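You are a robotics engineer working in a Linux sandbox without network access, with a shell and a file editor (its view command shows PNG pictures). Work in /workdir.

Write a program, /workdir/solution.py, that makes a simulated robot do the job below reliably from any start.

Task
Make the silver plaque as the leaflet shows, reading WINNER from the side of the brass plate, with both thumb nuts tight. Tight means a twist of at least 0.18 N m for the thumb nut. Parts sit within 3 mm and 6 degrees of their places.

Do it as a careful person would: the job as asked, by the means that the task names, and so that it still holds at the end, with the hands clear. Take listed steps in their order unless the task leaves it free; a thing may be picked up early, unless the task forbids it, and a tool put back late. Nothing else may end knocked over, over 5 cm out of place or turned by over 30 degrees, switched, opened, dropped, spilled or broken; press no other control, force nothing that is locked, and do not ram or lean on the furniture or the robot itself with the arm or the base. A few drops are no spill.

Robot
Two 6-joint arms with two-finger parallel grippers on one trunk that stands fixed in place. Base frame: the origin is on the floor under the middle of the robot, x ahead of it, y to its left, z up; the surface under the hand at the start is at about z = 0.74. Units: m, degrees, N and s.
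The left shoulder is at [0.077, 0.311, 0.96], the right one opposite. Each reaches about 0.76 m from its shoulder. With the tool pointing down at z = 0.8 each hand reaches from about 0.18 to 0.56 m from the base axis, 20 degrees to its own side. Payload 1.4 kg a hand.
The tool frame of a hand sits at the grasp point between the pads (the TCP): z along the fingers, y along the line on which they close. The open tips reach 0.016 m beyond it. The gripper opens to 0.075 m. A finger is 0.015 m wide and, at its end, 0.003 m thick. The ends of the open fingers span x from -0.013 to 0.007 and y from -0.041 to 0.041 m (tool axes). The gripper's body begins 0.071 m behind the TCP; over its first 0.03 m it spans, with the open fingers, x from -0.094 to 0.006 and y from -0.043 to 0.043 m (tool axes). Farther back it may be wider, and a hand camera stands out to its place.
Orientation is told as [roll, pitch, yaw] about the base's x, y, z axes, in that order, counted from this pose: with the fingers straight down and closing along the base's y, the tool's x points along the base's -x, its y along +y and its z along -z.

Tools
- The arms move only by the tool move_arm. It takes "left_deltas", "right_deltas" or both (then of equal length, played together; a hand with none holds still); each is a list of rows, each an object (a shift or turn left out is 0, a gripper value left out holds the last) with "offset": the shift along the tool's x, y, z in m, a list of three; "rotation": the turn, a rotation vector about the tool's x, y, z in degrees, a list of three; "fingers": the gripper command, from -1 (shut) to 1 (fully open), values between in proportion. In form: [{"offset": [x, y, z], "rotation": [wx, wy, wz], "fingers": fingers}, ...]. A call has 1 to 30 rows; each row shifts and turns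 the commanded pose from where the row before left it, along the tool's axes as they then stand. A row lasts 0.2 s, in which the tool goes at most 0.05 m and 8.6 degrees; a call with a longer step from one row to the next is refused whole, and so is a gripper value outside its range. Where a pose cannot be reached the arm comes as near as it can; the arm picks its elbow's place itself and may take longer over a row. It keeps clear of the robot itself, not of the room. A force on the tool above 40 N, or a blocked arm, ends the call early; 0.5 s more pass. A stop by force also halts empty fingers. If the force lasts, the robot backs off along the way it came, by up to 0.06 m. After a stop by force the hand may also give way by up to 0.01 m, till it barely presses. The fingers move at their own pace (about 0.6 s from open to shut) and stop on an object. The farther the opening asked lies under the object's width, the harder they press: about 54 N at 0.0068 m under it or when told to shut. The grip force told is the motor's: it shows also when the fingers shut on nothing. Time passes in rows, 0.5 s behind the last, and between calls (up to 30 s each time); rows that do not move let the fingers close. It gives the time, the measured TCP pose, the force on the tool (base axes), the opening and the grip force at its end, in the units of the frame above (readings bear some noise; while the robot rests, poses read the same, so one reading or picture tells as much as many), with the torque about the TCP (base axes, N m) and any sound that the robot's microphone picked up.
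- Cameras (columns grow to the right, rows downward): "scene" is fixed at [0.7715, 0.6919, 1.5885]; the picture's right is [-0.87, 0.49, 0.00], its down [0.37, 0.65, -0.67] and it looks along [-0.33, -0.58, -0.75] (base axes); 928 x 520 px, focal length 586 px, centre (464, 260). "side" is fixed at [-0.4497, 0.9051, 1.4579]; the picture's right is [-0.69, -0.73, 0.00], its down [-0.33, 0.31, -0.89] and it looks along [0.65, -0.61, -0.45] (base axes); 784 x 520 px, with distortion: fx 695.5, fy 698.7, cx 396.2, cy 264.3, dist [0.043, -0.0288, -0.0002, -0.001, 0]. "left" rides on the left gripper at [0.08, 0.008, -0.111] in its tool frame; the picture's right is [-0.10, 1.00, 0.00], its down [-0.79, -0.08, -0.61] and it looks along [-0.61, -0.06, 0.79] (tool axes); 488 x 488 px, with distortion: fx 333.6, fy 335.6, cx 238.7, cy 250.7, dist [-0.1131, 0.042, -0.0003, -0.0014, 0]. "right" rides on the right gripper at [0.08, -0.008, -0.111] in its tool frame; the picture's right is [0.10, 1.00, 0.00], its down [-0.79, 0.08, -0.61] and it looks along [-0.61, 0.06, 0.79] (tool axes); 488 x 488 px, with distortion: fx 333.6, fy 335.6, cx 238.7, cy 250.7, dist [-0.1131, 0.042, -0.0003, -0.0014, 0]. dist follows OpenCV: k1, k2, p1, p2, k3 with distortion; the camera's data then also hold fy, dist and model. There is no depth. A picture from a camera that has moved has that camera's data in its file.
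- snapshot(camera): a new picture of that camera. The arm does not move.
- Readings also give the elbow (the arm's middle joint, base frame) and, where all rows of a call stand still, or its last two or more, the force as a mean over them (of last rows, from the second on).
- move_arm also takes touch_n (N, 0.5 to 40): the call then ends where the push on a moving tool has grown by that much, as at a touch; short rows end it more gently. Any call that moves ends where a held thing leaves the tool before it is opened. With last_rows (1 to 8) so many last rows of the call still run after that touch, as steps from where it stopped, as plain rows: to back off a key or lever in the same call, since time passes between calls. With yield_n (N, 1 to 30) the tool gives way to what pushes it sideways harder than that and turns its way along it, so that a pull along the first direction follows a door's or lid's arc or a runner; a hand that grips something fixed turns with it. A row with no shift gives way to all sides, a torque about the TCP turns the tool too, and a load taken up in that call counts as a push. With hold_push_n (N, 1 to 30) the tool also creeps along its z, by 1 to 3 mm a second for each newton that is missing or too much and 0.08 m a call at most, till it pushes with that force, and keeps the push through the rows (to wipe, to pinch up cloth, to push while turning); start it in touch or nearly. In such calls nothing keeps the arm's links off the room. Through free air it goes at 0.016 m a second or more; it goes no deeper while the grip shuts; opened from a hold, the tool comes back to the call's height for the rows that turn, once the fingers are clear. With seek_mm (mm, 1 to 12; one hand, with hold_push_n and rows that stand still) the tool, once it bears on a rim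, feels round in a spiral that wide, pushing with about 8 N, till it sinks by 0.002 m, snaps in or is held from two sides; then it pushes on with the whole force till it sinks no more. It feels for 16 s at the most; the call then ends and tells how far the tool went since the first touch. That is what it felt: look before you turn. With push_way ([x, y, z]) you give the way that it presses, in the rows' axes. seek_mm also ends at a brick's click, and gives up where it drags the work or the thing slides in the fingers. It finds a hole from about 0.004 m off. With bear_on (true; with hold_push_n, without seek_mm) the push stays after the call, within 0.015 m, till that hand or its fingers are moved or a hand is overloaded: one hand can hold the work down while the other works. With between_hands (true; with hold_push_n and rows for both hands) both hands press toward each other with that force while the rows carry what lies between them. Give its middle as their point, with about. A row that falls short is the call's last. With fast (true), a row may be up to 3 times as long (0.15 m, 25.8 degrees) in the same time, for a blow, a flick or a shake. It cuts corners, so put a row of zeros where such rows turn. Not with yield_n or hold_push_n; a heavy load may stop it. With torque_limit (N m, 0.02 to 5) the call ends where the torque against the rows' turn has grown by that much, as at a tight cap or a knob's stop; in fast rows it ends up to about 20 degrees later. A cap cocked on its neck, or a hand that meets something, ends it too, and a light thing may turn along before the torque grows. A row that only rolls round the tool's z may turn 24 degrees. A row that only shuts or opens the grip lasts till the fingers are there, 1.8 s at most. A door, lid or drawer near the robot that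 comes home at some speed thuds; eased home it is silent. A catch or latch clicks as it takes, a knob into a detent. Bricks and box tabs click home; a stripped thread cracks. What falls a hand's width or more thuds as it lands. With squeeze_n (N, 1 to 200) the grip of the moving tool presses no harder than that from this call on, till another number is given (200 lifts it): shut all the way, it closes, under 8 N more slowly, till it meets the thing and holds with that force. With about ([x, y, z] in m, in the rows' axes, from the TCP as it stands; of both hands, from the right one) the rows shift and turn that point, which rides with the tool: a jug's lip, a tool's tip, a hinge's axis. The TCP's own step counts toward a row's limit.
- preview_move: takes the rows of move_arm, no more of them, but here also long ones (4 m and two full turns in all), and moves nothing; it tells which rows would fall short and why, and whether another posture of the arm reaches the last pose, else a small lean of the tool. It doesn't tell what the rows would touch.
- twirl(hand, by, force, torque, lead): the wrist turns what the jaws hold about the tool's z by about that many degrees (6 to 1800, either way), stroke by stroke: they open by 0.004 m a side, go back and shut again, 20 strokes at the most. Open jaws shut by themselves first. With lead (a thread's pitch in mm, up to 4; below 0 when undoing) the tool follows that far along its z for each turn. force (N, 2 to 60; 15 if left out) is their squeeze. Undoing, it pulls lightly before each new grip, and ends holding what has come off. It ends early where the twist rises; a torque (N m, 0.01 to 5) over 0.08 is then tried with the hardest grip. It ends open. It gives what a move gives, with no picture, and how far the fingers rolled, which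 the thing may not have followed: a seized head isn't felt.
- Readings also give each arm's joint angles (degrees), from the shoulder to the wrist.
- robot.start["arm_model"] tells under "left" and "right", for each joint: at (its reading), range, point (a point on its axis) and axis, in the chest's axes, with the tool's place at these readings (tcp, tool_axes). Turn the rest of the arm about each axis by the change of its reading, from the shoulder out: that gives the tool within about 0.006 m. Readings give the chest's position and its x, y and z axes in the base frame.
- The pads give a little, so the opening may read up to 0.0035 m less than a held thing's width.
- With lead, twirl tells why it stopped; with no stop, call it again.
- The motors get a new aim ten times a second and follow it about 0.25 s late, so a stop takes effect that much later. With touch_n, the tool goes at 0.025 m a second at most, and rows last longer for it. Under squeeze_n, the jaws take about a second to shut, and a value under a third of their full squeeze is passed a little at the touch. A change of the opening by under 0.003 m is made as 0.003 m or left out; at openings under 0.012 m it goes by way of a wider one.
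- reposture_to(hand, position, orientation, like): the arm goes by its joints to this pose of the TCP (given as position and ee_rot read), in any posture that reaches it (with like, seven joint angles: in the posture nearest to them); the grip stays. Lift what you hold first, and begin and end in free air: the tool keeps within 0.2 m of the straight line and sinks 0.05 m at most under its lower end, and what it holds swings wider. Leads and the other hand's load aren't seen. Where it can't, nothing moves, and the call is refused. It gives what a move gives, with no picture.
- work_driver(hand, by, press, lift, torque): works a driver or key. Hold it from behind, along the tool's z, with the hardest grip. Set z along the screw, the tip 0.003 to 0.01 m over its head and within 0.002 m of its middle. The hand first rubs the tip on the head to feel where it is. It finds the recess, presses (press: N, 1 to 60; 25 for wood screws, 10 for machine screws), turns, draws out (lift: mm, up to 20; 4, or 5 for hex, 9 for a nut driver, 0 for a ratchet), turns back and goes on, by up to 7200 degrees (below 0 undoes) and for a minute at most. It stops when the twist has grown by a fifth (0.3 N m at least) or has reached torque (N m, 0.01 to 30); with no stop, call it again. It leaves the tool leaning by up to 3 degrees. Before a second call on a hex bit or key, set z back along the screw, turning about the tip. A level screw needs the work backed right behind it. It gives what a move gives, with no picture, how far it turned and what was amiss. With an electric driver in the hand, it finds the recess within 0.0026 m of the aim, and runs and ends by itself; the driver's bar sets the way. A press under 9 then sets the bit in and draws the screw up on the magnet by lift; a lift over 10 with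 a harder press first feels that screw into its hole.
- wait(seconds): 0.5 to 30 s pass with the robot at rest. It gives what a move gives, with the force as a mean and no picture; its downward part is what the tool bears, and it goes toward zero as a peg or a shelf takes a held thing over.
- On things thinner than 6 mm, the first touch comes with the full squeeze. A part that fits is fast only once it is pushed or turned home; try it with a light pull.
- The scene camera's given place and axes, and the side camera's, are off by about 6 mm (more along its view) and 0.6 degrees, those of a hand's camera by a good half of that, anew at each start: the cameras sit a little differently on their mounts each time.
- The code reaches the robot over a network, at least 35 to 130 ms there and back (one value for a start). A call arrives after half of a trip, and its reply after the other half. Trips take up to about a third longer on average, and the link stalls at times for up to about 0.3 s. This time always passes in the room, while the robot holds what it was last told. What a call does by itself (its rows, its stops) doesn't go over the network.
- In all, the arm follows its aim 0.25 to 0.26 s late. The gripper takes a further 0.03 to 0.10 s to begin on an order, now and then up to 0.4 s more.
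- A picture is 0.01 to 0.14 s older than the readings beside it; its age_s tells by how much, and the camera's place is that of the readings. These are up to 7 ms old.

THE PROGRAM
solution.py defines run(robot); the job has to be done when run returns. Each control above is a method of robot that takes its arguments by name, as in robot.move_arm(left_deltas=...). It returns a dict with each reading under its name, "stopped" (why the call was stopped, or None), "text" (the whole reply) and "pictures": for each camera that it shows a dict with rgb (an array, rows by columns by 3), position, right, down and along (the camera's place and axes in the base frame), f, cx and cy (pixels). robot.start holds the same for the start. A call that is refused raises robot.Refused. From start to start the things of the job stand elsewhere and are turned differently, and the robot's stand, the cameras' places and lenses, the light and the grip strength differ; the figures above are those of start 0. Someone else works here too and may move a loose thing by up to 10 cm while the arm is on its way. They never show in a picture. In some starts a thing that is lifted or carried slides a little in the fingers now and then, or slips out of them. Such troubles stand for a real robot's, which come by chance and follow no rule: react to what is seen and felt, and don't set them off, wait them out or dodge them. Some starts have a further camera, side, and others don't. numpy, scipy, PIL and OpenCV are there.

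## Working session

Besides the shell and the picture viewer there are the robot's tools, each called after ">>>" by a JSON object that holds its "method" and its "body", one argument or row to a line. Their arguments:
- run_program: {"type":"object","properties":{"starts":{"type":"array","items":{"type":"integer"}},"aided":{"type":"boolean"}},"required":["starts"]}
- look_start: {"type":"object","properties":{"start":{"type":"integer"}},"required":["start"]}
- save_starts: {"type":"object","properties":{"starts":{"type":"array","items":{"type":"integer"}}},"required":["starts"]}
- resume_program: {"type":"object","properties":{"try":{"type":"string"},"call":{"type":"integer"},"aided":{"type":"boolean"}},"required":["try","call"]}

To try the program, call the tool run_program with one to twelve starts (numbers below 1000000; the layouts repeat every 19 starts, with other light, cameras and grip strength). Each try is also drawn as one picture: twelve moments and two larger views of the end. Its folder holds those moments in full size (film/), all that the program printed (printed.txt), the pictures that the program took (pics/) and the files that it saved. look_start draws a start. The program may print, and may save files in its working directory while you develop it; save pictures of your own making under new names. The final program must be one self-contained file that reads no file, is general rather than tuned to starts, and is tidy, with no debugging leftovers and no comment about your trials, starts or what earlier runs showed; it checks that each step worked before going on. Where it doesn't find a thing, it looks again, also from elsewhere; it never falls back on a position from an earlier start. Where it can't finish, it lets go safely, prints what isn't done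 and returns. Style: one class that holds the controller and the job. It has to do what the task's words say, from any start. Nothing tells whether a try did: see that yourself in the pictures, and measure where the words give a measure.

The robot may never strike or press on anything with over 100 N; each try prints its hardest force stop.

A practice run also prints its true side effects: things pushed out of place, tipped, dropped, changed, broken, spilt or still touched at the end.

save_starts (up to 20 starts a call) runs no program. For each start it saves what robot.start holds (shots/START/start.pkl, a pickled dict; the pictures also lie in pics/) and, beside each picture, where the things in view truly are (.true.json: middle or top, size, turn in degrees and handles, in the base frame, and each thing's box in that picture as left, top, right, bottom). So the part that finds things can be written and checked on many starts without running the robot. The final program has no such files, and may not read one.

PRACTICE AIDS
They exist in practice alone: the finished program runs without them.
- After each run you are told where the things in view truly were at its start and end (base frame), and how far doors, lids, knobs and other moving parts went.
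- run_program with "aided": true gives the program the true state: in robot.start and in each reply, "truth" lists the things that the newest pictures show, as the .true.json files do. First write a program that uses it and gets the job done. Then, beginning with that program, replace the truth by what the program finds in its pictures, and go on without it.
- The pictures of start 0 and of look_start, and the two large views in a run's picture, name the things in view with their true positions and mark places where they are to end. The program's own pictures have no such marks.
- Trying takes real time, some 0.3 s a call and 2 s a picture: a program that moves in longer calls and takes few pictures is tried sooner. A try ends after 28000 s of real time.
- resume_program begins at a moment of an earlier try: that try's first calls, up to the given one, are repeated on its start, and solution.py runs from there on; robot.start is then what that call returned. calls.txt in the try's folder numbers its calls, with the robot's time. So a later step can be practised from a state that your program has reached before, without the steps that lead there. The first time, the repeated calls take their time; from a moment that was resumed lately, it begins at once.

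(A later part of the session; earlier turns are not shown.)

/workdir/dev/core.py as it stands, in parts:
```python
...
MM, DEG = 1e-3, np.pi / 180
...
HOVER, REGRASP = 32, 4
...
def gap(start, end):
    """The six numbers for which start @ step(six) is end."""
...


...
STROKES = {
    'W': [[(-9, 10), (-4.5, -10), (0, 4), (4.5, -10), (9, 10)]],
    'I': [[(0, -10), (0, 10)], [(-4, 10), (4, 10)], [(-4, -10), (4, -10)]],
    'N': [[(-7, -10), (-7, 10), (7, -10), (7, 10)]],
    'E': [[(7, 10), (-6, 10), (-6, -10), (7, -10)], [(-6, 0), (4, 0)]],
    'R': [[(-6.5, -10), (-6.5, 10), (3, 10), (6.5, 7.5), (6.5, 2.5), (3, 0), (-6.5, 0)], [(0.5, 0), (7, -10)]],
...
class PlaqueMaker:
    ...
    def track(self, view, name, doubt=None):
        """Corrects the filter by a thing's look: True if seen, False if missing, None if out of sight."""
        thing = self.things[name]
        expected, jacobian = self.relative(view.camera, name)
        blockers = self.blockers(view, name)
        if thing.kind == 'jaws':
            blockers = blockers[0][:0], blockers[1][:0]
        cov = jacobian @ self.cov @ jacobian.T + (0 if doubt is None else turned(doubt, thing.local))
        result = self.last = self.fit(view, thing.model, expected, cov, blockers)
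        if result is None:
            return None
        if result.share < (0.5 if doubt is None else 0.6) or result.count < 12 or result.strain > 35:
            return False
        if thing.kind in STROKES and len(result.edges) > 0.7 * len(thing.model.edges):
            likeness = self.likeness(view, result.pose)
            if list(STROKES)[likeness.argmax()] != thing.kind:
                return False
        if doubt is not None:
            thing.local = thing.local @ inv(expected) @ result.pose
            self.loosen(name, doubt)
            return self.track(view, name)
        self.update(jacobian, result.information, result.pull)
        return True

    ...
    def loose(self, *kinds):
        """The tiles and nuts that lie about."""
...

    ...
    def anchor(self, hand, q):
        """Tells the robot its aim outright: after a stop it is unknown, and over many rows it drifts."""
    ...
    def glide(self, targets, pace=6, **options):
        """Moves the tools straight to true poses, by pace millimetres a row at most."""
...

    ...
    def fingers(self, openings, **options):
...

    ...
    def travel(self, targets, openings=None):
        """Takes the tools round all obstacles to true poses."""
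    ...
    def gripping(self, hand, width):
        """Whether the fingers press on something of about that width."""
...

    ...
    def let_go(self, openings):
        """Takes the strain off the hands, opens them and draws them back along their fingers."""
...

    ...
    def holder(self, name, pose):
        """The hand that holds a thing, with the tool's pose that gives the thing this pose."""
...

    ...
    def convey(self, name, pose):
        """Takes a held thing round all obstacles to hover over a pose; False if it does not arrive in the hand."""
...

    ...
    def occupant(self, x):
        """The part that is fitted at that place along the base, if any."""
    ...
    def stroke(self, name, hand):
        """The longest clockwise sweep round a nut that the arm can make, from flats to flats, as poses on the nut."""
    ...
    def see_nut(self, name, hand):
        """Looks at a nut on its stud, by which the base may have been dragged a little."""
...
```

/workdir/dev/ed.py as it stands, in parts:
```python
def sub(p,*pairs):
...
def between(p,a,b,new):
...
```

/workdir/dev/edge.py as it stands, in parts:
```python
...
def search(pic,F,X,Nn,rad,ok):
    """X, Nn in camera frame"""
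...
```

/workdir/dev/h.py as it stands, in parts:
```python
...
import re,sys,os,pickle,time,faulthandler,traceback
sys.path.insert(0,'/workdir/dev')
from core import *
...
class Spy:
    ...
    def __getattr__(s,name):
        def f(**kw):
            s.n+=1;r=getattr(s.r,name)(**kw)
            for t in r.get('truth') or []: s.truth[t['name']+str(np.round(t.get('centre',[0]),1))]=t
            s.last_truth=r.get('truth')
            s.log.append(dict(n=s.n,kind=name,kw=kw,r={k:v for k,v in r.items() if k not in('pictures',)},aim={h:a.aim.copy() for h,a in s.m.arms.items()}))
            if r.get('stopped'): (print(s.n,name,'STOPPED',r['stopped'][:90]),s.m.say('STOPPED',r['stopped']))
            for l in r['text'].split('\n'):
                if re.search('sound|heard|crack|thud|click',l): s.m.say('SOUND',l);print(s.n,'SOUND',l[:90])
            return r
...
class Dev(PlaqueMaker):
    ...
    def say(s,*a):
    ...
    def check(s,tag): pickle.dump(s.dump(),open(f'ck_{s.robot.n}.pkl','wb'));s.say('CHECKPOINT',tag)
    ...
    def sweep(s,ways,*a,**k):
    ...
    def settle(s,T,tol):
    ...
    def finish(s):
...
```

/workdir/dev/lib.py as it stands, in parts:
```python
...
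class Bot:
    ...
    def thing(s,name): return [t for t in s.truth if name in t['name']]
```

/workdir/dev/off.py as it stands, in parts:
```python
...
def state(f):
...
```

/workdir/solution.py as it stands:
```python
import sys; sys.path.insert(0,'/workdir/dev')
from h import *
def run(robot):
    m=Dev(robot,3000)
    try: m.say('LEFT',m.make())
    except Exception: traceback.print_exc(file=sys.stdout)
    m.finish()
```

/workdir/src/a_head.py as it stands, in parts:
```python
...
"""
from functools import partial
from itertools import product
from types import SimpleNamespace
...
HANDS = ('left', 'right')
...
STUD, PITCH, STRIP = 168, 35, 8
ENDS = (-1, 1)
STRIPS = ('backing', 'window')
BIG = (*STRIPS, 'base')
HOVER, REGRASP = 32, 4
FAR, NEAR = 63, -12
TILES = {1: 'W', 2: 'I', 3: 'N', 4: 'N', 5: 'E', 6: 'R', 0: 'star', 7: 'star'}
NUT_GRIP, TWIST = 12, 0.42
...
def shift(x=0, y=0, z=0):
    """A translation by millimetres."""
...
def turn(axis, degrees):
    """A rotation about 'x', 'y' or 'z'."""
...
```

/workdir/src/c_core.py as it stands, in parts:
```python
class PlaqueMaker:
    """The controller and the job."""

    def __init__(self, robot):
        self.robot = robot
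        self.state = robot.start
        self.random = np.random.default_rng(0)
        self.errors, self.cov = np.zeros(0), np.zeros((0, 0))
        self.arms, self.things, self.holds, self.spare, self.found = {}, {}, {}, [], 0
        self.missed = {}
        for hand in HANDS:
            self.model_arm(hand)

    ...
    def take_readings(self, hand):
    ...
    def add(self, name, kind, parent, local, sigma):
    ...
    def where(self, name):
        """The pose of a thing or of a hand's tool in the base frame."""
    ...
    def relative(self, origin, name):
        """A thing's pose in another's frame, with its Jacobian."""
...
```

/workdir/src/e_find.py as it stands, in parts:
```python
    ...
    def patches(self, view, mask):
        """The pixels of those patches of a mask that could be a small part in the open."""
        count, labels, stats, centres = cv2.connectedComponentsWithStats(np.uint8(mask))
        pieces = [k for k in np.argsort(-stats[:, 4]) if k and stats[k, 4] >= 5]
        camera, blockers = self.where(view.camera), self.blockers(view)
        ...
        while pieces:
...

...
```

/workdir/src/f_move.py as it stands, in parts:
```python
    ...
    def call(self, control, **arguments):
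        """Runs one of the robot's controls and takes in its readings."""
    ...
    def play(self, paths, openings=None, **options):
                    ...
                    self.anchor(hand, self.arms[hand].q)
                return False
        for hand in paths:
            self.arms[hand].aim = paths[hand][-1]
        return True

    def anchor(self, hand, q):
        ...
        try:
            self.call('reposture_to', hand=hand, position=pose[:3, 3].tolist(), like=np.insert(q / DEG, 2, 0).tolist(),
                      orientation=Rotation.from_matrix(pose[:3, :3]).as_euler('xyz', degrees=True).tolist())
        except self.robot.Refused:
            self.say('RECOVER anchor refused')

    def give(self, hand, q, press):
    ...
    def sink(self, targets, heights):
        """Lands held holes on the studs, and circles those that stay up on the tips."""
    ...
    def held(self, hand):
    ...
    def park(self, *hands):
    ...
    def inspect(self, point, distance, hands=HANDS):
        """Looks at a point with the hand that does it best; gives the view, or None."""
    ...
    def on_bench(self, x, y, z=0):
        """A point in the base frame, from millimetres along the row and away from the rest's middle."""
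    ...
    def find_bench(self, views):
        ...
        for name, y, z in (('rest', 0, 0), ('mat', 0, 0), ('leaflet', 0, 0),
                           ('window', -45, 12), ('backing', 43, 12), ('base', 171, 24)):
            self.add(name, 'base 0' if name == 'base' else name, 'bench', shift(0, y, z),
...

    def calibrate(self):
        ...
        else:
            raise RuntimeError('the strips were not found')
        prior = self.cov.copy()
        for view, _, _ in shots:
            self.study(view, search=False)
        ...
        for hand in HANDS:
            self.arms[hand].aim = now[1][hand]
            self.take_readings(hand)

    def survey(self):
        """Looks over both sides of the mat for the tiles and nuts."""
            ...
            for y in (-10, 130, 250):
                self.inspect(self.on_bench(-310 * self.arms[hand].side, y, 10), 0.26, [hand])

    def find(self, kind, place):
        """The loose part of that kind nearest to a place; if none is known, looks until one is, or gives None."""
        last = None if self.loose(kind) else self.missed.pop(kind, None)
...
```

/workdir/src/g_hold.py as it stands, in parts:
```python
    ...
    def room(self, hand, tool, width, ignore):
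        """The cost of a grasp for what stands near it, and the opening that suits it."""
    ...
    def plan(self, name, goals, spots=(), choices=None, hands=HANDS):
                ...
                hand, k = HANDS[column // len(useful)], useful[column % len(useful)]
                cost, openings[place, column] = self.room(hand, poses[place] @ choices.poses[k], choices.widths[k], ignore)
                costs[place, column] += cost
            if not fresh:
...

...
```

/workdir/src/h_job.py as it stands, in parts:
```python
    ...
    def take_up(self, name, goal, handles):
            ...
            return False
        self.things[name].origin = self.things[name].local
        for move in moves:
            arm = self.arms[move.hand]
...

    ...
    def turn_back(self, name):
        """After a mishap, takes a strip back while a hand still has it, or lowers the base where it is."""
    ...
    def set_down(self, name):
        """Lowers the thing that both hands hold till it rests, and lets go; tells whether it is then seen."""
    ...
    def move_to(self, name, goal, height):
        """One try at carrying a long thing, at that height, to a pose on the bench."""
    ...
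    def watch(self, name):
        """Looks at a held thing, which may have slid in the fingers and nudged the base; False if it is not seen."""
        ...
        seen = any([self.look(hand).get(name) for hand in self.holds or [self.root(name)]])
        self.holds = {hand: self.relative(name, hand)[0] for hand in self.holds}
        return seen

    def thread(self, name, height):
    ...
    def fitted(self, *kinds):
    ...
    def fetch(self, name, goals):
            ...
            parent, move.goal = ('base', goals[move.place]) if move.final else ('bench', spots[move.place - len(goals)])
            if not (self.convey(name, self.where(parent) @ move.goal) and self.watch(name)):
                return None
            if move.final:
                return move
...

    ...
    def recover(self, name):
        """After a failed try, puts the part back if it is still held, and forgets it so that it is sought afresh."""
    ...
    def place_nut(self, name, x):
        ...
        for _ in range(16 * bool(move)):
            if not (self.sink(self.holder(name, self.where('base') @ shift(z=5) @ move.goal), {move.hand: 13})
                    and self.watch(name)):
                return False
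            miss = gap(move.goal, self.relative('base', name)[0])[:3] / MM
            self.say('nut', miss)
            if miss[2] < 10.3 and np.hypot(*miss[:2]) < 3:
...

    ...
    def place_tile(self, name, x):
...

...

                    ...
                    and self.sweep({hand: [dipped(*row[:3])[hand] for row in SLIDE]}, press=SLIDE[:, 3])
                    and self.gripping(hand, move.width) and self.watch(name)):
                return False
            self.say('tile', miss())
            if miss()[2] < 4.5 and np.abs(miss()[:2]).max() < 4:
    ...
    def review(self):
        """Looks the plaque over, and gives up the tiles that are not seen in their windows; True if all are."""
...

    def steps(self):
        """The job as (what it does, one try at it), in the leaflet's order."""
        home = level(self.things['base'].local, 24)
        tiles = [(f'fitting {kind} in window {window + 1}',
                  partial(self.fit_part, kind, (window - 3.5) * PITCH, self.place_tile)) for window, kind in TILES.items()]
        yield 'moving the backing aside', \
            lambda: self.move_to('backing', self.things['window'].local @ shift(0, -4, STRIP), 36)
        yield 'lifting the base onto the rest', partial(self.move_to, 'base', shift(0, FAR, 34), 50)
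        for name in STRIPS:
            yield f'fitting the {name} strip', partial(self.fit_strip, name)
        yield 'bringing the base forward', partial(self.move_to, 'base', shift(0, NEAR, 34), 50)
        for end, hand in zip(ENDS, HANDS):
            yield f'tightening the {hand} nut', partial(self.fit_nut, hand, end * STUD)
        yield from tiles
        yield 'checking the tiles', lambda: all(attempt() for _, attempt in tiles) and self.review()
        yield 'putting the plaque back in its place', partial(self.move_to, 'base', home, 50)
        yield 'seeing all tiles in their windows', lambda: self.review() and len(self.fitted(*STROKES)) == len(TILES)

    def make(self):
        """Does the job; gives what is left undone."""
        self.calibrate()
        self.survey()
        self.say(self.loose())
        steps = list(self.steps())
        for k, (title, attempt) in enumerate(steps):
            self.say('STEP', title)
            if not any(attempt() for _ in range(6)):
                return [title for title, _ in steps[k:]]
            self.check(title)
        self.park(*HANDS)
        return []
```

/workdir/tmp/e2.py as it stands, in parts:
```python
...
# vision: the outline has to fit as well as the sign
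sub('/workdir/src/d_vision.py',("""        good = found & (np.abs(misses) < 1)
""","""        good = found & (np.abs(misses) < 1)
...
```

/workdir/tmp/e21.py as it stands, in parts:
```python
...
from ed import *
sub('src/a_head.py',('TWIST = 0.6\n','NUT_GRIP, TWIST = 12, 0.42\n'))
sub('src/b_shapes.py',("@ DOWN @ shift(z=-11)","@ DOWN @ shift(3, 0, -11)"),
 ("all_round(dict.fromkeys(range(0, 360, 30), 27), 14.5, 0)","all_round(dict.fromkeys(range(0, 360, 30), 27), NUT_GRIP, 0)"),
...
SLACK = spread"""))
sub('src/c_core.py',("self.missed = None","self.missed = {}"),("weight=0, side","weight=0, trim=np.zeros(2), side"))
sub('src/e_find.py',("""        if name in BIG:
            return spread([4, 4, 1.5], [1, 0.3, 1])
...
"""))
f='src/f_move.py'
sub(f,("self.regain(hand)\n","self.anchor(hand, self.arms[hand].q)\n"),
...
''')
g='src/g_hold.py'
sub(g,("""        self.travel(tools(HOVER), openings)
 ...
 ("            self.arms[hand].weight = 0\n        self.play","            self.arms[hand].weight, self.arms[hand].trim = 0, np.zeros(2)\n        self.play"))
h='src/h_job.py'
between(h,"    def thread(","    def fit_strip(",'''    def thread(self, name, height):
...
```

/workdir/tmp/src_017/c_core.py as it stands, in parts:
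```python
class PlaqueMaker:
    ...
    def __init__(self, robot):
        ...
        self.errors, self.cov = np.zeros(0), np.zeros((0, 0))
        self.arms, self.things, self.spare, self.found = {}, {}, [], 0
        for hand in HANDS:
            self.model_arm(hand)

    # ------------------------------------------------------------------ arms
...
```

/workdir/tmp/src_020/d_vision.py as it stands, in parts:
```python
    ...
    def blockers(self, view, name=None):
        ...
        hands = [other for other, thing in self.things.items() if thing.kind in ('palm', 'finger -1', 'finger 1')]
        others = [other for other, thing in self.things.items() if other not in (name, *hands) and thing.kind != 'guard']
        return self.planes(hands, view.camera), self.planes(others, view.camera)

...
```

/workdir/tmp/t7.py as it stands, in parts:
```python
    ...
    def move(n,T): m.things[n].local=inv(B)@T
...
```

View /workdir/tmp/m.png

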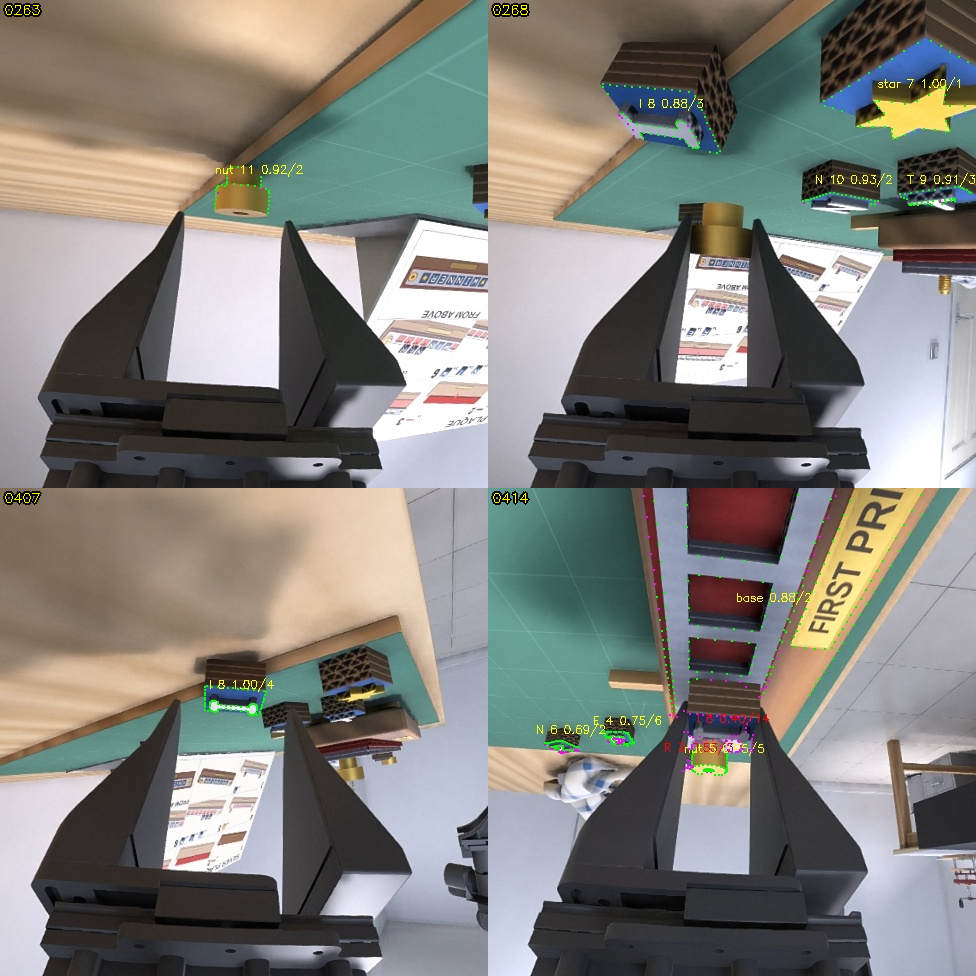

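```bash
cd /workdir; cp -r src tmp/src_021; cat > tmp/e22.py <<'E'
import sys;sys.path.insert(0,'/workdir/dev')
from ed import *
sub('src/a_head.py',('from functools import partial\n','from contextlib import suppress\nfrom functools import partial\n'))
sub('src/c_core.py',("""        self.arms, self.things, self.holds, self.spare, self.found = {}, {}, {}, [], 0
        self.missed = {}
""","""        self.arms, self.things, self.spare, self.found = {}, {}, [], 0
        self.missed = {}
        self.burden, self.holds = None, {}
"""))
sub('src/f_move.py',("""        try:
            self.call('reposture_to'""","""        with suppress(self.robot.Refused):
            self.call('reposture_to'"""),("""        except self.robot.Refused:
            self.say('RECOVER anchor refused')
""",""),
("""        else:
            raise RuntimeError('the strips were not found')
""","""        else:
            return False
"""),
("""            self.arms[hand].aim = now[1][hand]
            self.take_readings(hand)
""","""            self.arms[hand].aim = now[1][hand]
            self.take_readings(hand)
        return True
"""),
("""                self.inspect(self.on_bench(-310 * self.arms[hand].side, y, 10), 0.26, [hand])
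""","""                self.inspect(self.on_bench(-310 * self.arms[hand].side, y, 10), 0.26, [hand])
        self.say(self.loose())
        return bool(self.loose())
"""))
h='src/h_job.py'
sub(h,("        self.things[name].origin = self.things[name].local\n","        self.burden, self.things[name].origin = name, self.things[name].local\n"),
("""            if not (self.convey(name, self.where(parent) @ move.goal) and self.watch(name)):
                return None
""","""            if not self.convey(name, self.where(parent) @ move.goal):
                return None
            self.watch(name)
"""),
("""            if not (self.sink(self.holder(name, self.where('base') @ shift(z=5) @ move.goal), {move.hand: 13})
                    and self.watch(name)):
                return False
""","""            if not (self.sink(self.holder(name, self.where('base') @ shift(z=5) @ move.goal), {move.hand: 13})
                    and self.gripping(move.hand, move.width)):
                return False
            self.watch(name)
"""),
("""                    and self.gripping(hand, move.width) and self.watch(name)):
                return False
""","""                    and self.gripping(hand, move.width)):
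                return False
            self.watch(name)
"""),
("""        self.holds = {hand: self.relative(name, hand)[0] for hand in self.holds}
""","""        self.holds = {hand: self.relative(name, hand)[0] for hand in self.holds}
        seen or self.say('unseen in hand', name)
"""))
between(h,"    def steps(self):",None,'''    def steps(self):
        """The job as (what it does, one try at it), in the leaflet's order."""
        tiles = [(f'fitting {kind} in window {window + 1}',
                  partial(self.fit_part, kind, (window - 3.5) * PITCH, self.place_tile))
                 for window, kind in TILES.items()]
        return [
            ('finding the work', self.calibrate),
            ('finding the small parts', self.survey),
            ('moving the backing aside',
             lambda: self.move_to('backing', self.things['window'].local @ shift(0, -4, STRIP), 36)),
            ('lifting the base onto the rest', partial(self.move_to, 'base', shift(0, FAR, 34), 50)),
            *((f'fitting the {name} strip', partial(self.fit_strip, name)) for name in STRIPS),
            ('bringing the base forward', partial(self.move_to, 'base', shift(0, NEAR, 34), 50)),
            *((f'tightening the {hand} nut', partial(self.fit_nut, hand, end * STUD)) for end, hand in zip(ENDS, HANDS)),
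            *tiles,
            ('checking the tiles', lambda: all(action() for _, action in tiles) and self.review()),
            ('putting the plaque back in its place', partial(self.move_to, 'base', shift(0, HOME, 24), 50)),
            ('seeing all tiles in their windows', lambda: self.review() and len(self.fitted(*STROKES)) == len(TILES))]

    def empty_hands(self):
        """Puts down whatever is still held."""
        if self.holds:
            self.turn_back(self.burden)
            self.set_down(self.burden)
        for hand in HANDS:
            for name in self.held(hand):
                self.recover(name)
            if self.state[f'{hand}_finger_force'] > 5:
                self.let_go({hand: 52})

    def attempt(self, action):
        """Runs one try at a step; a fault in it counts as a failed try, and leaves the hands empty."""
        try:
            return action()
        except Exception as fault:
            print(f'A try broke off: {fault!r}')
            self.say('RECOVER fault', __import__('traceback').format_exc())
            with suppress(Exception):
                self.empty_hands()
            return False

    def make(self):
        """Does the job, clears the hands, and tells what is left undone."""
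        steps = self.steps()
        while steps and any(self.attempt(steps[0][1]) for _ in range(TRIES)):
            self.check(steps[0][0])
            steps.pop(0)
        self.attempt(lambda: self.park(*HANDS))
        print('Not done: ' + '; '.join(title for title, _ in steps) if steps else 'The plaque is finished.')


def run(robot):
    PlaqueMaker(robot).make()
''')
sub('src/a_head.py',('FAR, NEAR = 63, -12\n','HOME, FAR, NEAR = 171, 63, -12\n'),('HOVER, REGRASP = 32, 4\n','HOVER, REGRASP, TRIES = 32, 4, 6\n'))
sub('src/f_move.py',("('base', 171, 24)","('base', HOME, 24)"))
E
python tmp/e22.py; cat > dev/final.py <<'E'
"""builds the tidy self-contained file"""
import glob,re,ast,builtins,sys
s=''.join(open(f).read() for f in sorted(glob.glob('/workdir/src/[a-z]_*.py')))
s=s.replace('result = self.last = ','result = ')
s='\n'.join(l for l in s.split('\n') if not re.search(r'self\.say\(|self\.check\(|self\.trial|; note = ',l))
open('/workdir/tmp/final.py','w').write(s)
t=ast.parse(s)
for i,l in enumerate(s.split('\n'),1):
    if len(l)>120: print('long',i,len(l),l.strip()[:60])
loads={n.id for n in ast.walk(t) if isinstance(n,ast.Name) and isinstance(n.ctx,ast.Load)}
attrs={n.attr for n in ast.walk(t) if isinstance(n,ast.Attribute)}
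top=set()
for n in t.body:
    if isinstance(n,(ast.FunctionDef,ast.ClassDef)): top.add(n.name)
    elif isinstance(n,(ast.Import,ast.ImportFrom)): top|={a.asname or a.name for a in n.names}
    else: top|={x.id for x in ast.walk(n) if isinstance(x,ast.Name) and isinstance(x.ctx,ast.Store) and isinstance(n,ast.Assign)}
print('unused top',top-loads-{'run'})
cls=[n for n in t.body if isinstance(n,ast.ClassDef)][0];meths={f.name for f in cls.body if isinstance(f,ast.FunctionDef)}
print('unused methods',meths-attrs-{'__init__'})
stored={n.attr for n in ast.walk(cls) if isinstance(n,ast.Attribute) and isinstance(n.ctx,ast.Store)}
print('unknown self.',{n.attr for n in ast.walk(cls) if isinstance(n,ast.Attribute) and isinstance(n.value,ast.Name) and n.value.id=='self'}-meths-stored)
for f in [n for n in t.body if isinstance(n,ast.FunctionDef)]+[n for n in cls.body if isinstance(n,ast.FunctionDef)]:
    st={n.id for n in ast.walk(f) if isinstance(n,ast.Name) and isinstance(n.ctx,ast.Store)}|{a.arg for n in ast.walk(f) if isinstance(n,ast.arguments) for a in n.args+n.kwonlyargs+[x for x in(n.vararg,n.kwarg) if x]}|{n.name for n in ast.walk(f) if isinstance(n,(ast.FunctionDef,ast.ExceptHandler)) and n is not f and n.name}
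    ld={n.id for n in ast.walk(f) if isinstance(n,ast.Name) and isinstance(n.ctx,ast.Load)}
    if st-ld-{'_','self'}: print(f.name,'unused',st-ld-{'_','self'})
    if ld-st-top-set(dir(builtins)): print(f.name,'UNDEFINED',ld-st-top-set(dir(builtins)))
print(len(s.split('\n')),'lines')
E
sh dev/build.sh; python dev/final.py; cat > tmp/devsol.py <<'E'
import sys; sys.path.insert(0,'/workdir/dev')
from h import *
def run(robot):
    m=Dev(robot,3600)
    m.make()
    m.finish()
E
```

```text
long 313 123 SPIRAL = [shift(z=4 - k / 5) @ turn('z', 60 * k) @ shift(np.
long 317 126 ((2, -4, 7, 0.5), (-4.5, -4, 7, 0.9), 6), ((-4, -4, 6, 1), (
long 635 121 others = [other for other, thing in self.things.items() if o
long 1352 123 cost, openings[place, column] = self.room(hand, poses[place]
long 1796 121 *((f'tightening the {hand} nut', partial(self.fit_nut, hand,
unused top set()
unused methods set()
unknown self. set()
patches unused {'count'}
1834 lines
```

```bash
cd /workdir; cat > tmp/e23.py <<'E'
import sys;sys.path.insert(0,'/workdir/dev')
from ed import *
between('src/b_shapes.py',"SPIRAL = ","SLACK = ",'''SPIRAL = [shift(radius * np.cos(k * np.pi / 3), radius * np.sin(k * np.pi / 3), 4 - k / 5)
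          for k, radius in enumerate(np.interp(range(21), (0, 6, 15, 20), (1.5, 4, 4, 0)))]
# A dipped tile's way into the window's corner: inset, height, lean and press, row by row.
SLIDE = np.vstack([np.linspace((2, -4, 7, 0.5), (-4.5, -4, 7, 0.9), 6),
                   np.linspace((-4, -4, 6, 1), (-3, -6, 0, 1.5), 5),
                   np.linspace((-2, -7, 0, 1.5), (0, -8, 0, 1.5), 3)])
''')
sub('src/d_vision.py',("others = [other for other, thing in self.things.items() if other not in (name, *hands) and thing.kind != 'guard']",
"others = [other for other, thing in self.things.items()\n                  if other not in (name, *hands) and thing.kind != 'guard']"))
sub('src/g_hold.py',("""                cost, openings[place, column] = self.room(hand, poses[place] @ choices.poses[k], choices.widths[k], ignore)
""","""                tool = poses[place] @ choices.poses[k]
                cost, openings[place, column] = self.room(hand, tool, choices.widths[k], ignore)
"""))
sub('src/h_job.py',("partial(self.fit_nut, hand, end * STUD)) for end, hand in zip(ENDS, HANDS)),","partial(self.fit_nut, hand, end * STUD))\n              for end, hand in zip(ENDS, HANDS)),"))
sub('src/e_find.py',("count, labels, stats, centres = cv2","_, labels, stats, centres = cv2"))
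E
python tmp/e23.py; sh dev/build.sh; python dev/final.py; cp tmp/final.py solution.py; grep -n "say\|check(\|open(\|pickle" solution.py; python -c "import solution"
```

```text
unused top set()
unused methods set()
unknown self. set()
1838 lines
```

>>> {"method": "run_program", "body": {
  "starts": [100,101]
}}

```text
start 100: the program ran to its end; ended at 1065 s after 574 calls; force stops 0; side effects: none; picture: runs/022_start100/film.png
truly, at the start (base frame, m): backing strip middle [0.508, 0.015, 0.765], turned -90.0 degrees; window strip middle [0.42, 0.015, 0.765], turned -90.0 degrees; star tile middle [0.595, -0.233, 0.759], turned -7.0 degrees; letter w tile middle [0.42, 0.265, 0.759], turned 0.0 degrees; letter i tile middle [0.636, -0.286, 0.759], turned -14.0 degrees; letter n tile middle [0.396, 0.362, 0.759], turned -160.0 degrees; letter n tile middle [0.475, -0.233, 0.759], turned -171.0 degrees; letter e tile middle [0.698, 0.353, 0.759], turned -154.0 degrees; letter r tile middle [0.6, 0.257, 0.759], turned 11.0 degrees; star tile middle [0.373, -0.28, 0.759], turned -145.0 degrees; thumb nut middle [0.701, 0.29, 0.76], turned 114.0 degrees; thumb nut middle [0.514, -0.339, 0.76], turned 42.0 degrees; letter t tile middle [0.42, -0.235, 0.759], turned -180.0 degrees; strip rest middle [0.465, 0.015, 0.755], turned -90.0 degrees; letter l tile middle [0.49, 0.265, 0.759], turned -90.0 degrees; plaque base middle [0.622, 0.015, 0.775], turned -90.0 degrees
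truly, at the end (base frame, m): backing strip middle [0.636, 0.018, 0.777], turned -90.0 degrees; window strip middle [0.636, 0.018, 0.785], turned -90.0 degrees; star tile middle [0.636, 0.14, 0.791], turned -90.0 degrees; letter w tile middle [0.636, 0.105, 0.791], turned -90.0 degrees; letter i tile middle [0.635, 0.07, 0.791], turned 90.0 degrees; letter n tile middle [0.636, 0.0, 0.791], turned 90.0 degrees; letter n tile middle [0.635, 0.035, 0.791], turned -90.0 degrees; letter e tile middle [0.635, -0.035, 0.791], turned -91.0 degrees; letter r tile middle [0.635, -0.07, 0.791], turned -91.0 degrees; star tile middle [0.635, -0.105, 0.791], turned -90.0 degrees; thumb nut middle [0.636, 0.185, 0.8], turned 81.0 degrees; thumb nut middle [0.635, -0.151, 0.8], turned -90.0 degrees; letter t tile middle [0.42, -0.235, 0.759], turned -180.0 degrees; letter l tile middle [0.49, 0.265, 0.759], turned -90.0 degrees; towel middle [0.684, 0.54, 0.764], its own corners [[0.639, 0.665, 0.741], [0.739, 0.558, 0.741], [0.569, 0.458, 0.745], [0.71, 0.65, 0.767]], 16% lying open
The plaque is finished.

start 101: the program ran to its end; ended at 1122 s after 610 calls; force stops 0; side effects: none; picture: runs/022_start101/film.png
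truly, at the start (base frame, m): backing strip middle [0.458, -0.035, 0.765], turned -90.0 degrees; window strip middle [0.37, -0.035, 0.765], turned -90.0 degrees; star tile middle [0.51, -0.285, 0.759], turned -90.0 degrees; letter w tile middle [0.37, 0.215, 0.759], turned 0.0 degrees; letter i tile middle [0.325, -0.311, 0.759], turned 170.0 degrees; letter n tile middle [0.343, 0.317, 0.759], turned 163.0 degrees; letter n tile middle [0.427, -0.282, 0.759], turned -11.0 degrees; letter e tile middle [0.319, 0.206, 0.759], turned 59.0 degrees; letter r tile middle [0.405, 0.333, 0.756], turned 129.0 degrees; star tile middle [0.374, -0.393, 0.759], turned -178.0 degrees; thumb nut middle [0.645, 0.298, 0.76], turned 63.0 degrees; thumb nut middle [0.656, -0.355, 0.76], turned -1.0 degrees; letter t tile middle [0.37, -0.285, 0.759], turned -180.0 degrees; strip rest middle [0.415, -0.035, 0.755], turned -90.0 degrees; letter l tile middle [0.44, 0.215, 0.759], turned -90.0 degrees; plaque base middle [0.572, -0.035, 0.775], turned -90.0 degrees
truly, at the end (base frame, m): backing strip middle [0.582, -0.035, 0.777], turned -90.0 degrees; window strip middle [0.582, -0.035, 0.785], turned -90.0 degrees; star tile middle [0.582, -0.157, 0.791], turned -91.0 degrees; letter w tile middle [0.582, 0.053, 0.791], turned -90.0 degrees; letter i tile middle [0.582, 0.017, 0.791], turned -90.0 degrees; letter n tile middle [0.582, -0.053, 0.791], turned 89.0 degrees; letter n tile middle [0.582, -0.018, 0.791], turned 90.0 degrees; letter e tile middle [0.582, -0.087, 0.791], turned -90.0 degrees; letter r tile middle [0.581, -0.122, 0.791], turned -90.0 degrees; star tile middle [0.583, 0.087, 0.791], turned -90.0 degrees; thumb nut middle [0.583, 0.133, 0.8], turned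 29.0 degrees; thumb nut middle [0.581, -0.203, 0.8], turned -160.0 degrees; letter t tile middle [0.37, -0.285, 0.759], turned -180.0 degrees; letter l tile middle [0.44, 0.215, 0.759], turned -90.0 degrees; towel middle [0.634, 0.49, 0.764], its own corners [[0.589, 0.615, 0.741], [0.69, 0.508, 0.741], [0.519, 0.408, 0.745], [0.66, 0.599, 0.767]], 16% lying open
The plaque is finished.
```

```bash
cd /workdir; cp solution.py tmp/final_022.py; ls runs/022_start101/pics | tail -8; python - <<'E'
import cv2,glob,numpy as np
fs=sorted(glob.glob('/workdir/runs/022_start101/pics/*.png'))[-2:]
a=np.hstack([cv2.resize(cv2.imread(f),(640,640)) for f in fs]);cv2.imwrite('/workdir/tmp/m.png',a)
E
```

```text
649_right.json
649_right.png
662_left.json
662_left.png
663_right.json
663_right.png
666_left.json
666_left.png
```

View /workdir/tmp/m.png

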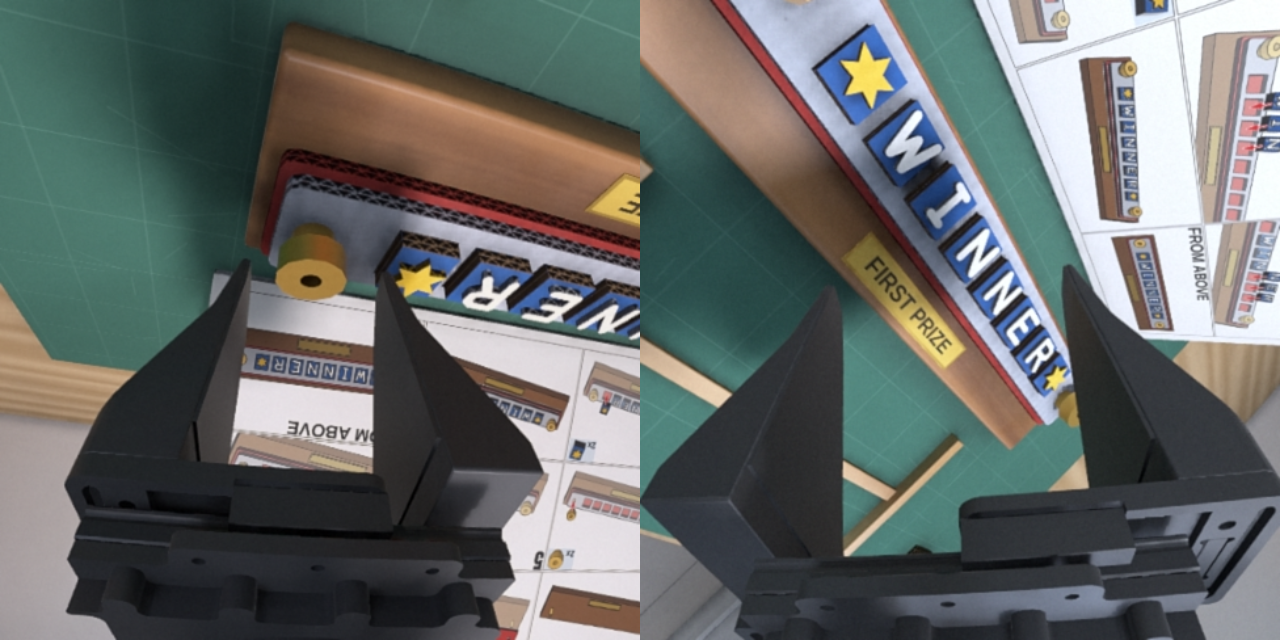

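```bash
cd /workdir; cat >> dev/h.py <<'E'

def measure(m):
    """dev only: bring the plaque back onto the rest and measure the twist that each nut holds"""
    if len(m.fitted('nut'))<2 or not m.move_to('base',shift(0,NEAR,34),50): return
    for end,hand in zip(ENDS,HANDS):
        name=m.occupant(end*STUD);poses=m.stroke(name,hand);pose=poses[8];arm=m.arms[hand]
        m.park(HANDS[hand=='left']);m.anchor(hand,arm.aim)
        m.travel({hand:shift(z=HOVER)@m.where(name)@pose},{hand:52});m.see_nut(name,hand)
        m.glide({hand:m.where(name)@pose});m.settle({hand:m.where(name)@pose},1.5)
        m.fingers({hand:0},squeeze_n=200);m.anchor(hand,arm.q)
        nut,hold=m.where(name),m.relative(name,hand)[0];out=[]
        for k in range(1,10):
            m.sweep({hand:[nut@turn('z',end*0.8*k)@hold]},press=1)
            out.append('%.2f@%.1f'%(m.state[f'{hand}_torque'][2],gap(nut@hold,m.where(hand))[5]/DEG))
        m.say('MEASURE',hand,'cw' if end<0 else 'ccw',' '.join(out),round(arm.opening,1))
        m.let_go({hand:52})
    m.move_to('base',shift(0,HOME,24),50);m.park(*HANDS)
E
cat > solution.py <<'E'
import sys; sys.path.insert(0,'/workdir/dev')
from h import *
def run(robot):
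    m=Dev(robot,3600)
    m.make()
    try: measure(m)
    except Exception: traceback.print_exc(file=sys.stdout)
    m.finish()
E
sed -i "s/if r.get('stopped'): (print(s.n,name,'STOPPED',r\['stopped'\]\[:90\]),/if r.get('stopped'): ('torque grew' in r['stopped'] or print(s.n,name,'STOPPED',r['stopped'][:90]),/" dev/h.py; grep -n "STOPPED" dev/h.py | cut -c1-150; df -h /workdir | tail -1; du -sh runs
```

```text
14:            if r.get('stopped'): ('torque grew' in r['stopped'] or print(s.n,name,'STOPPED',r['stopped'][:90]),s.m.say('STOPPED',r['stopped']))
/dev/vda        252G  3.4G   78G   5% /
1.8G	runs
```

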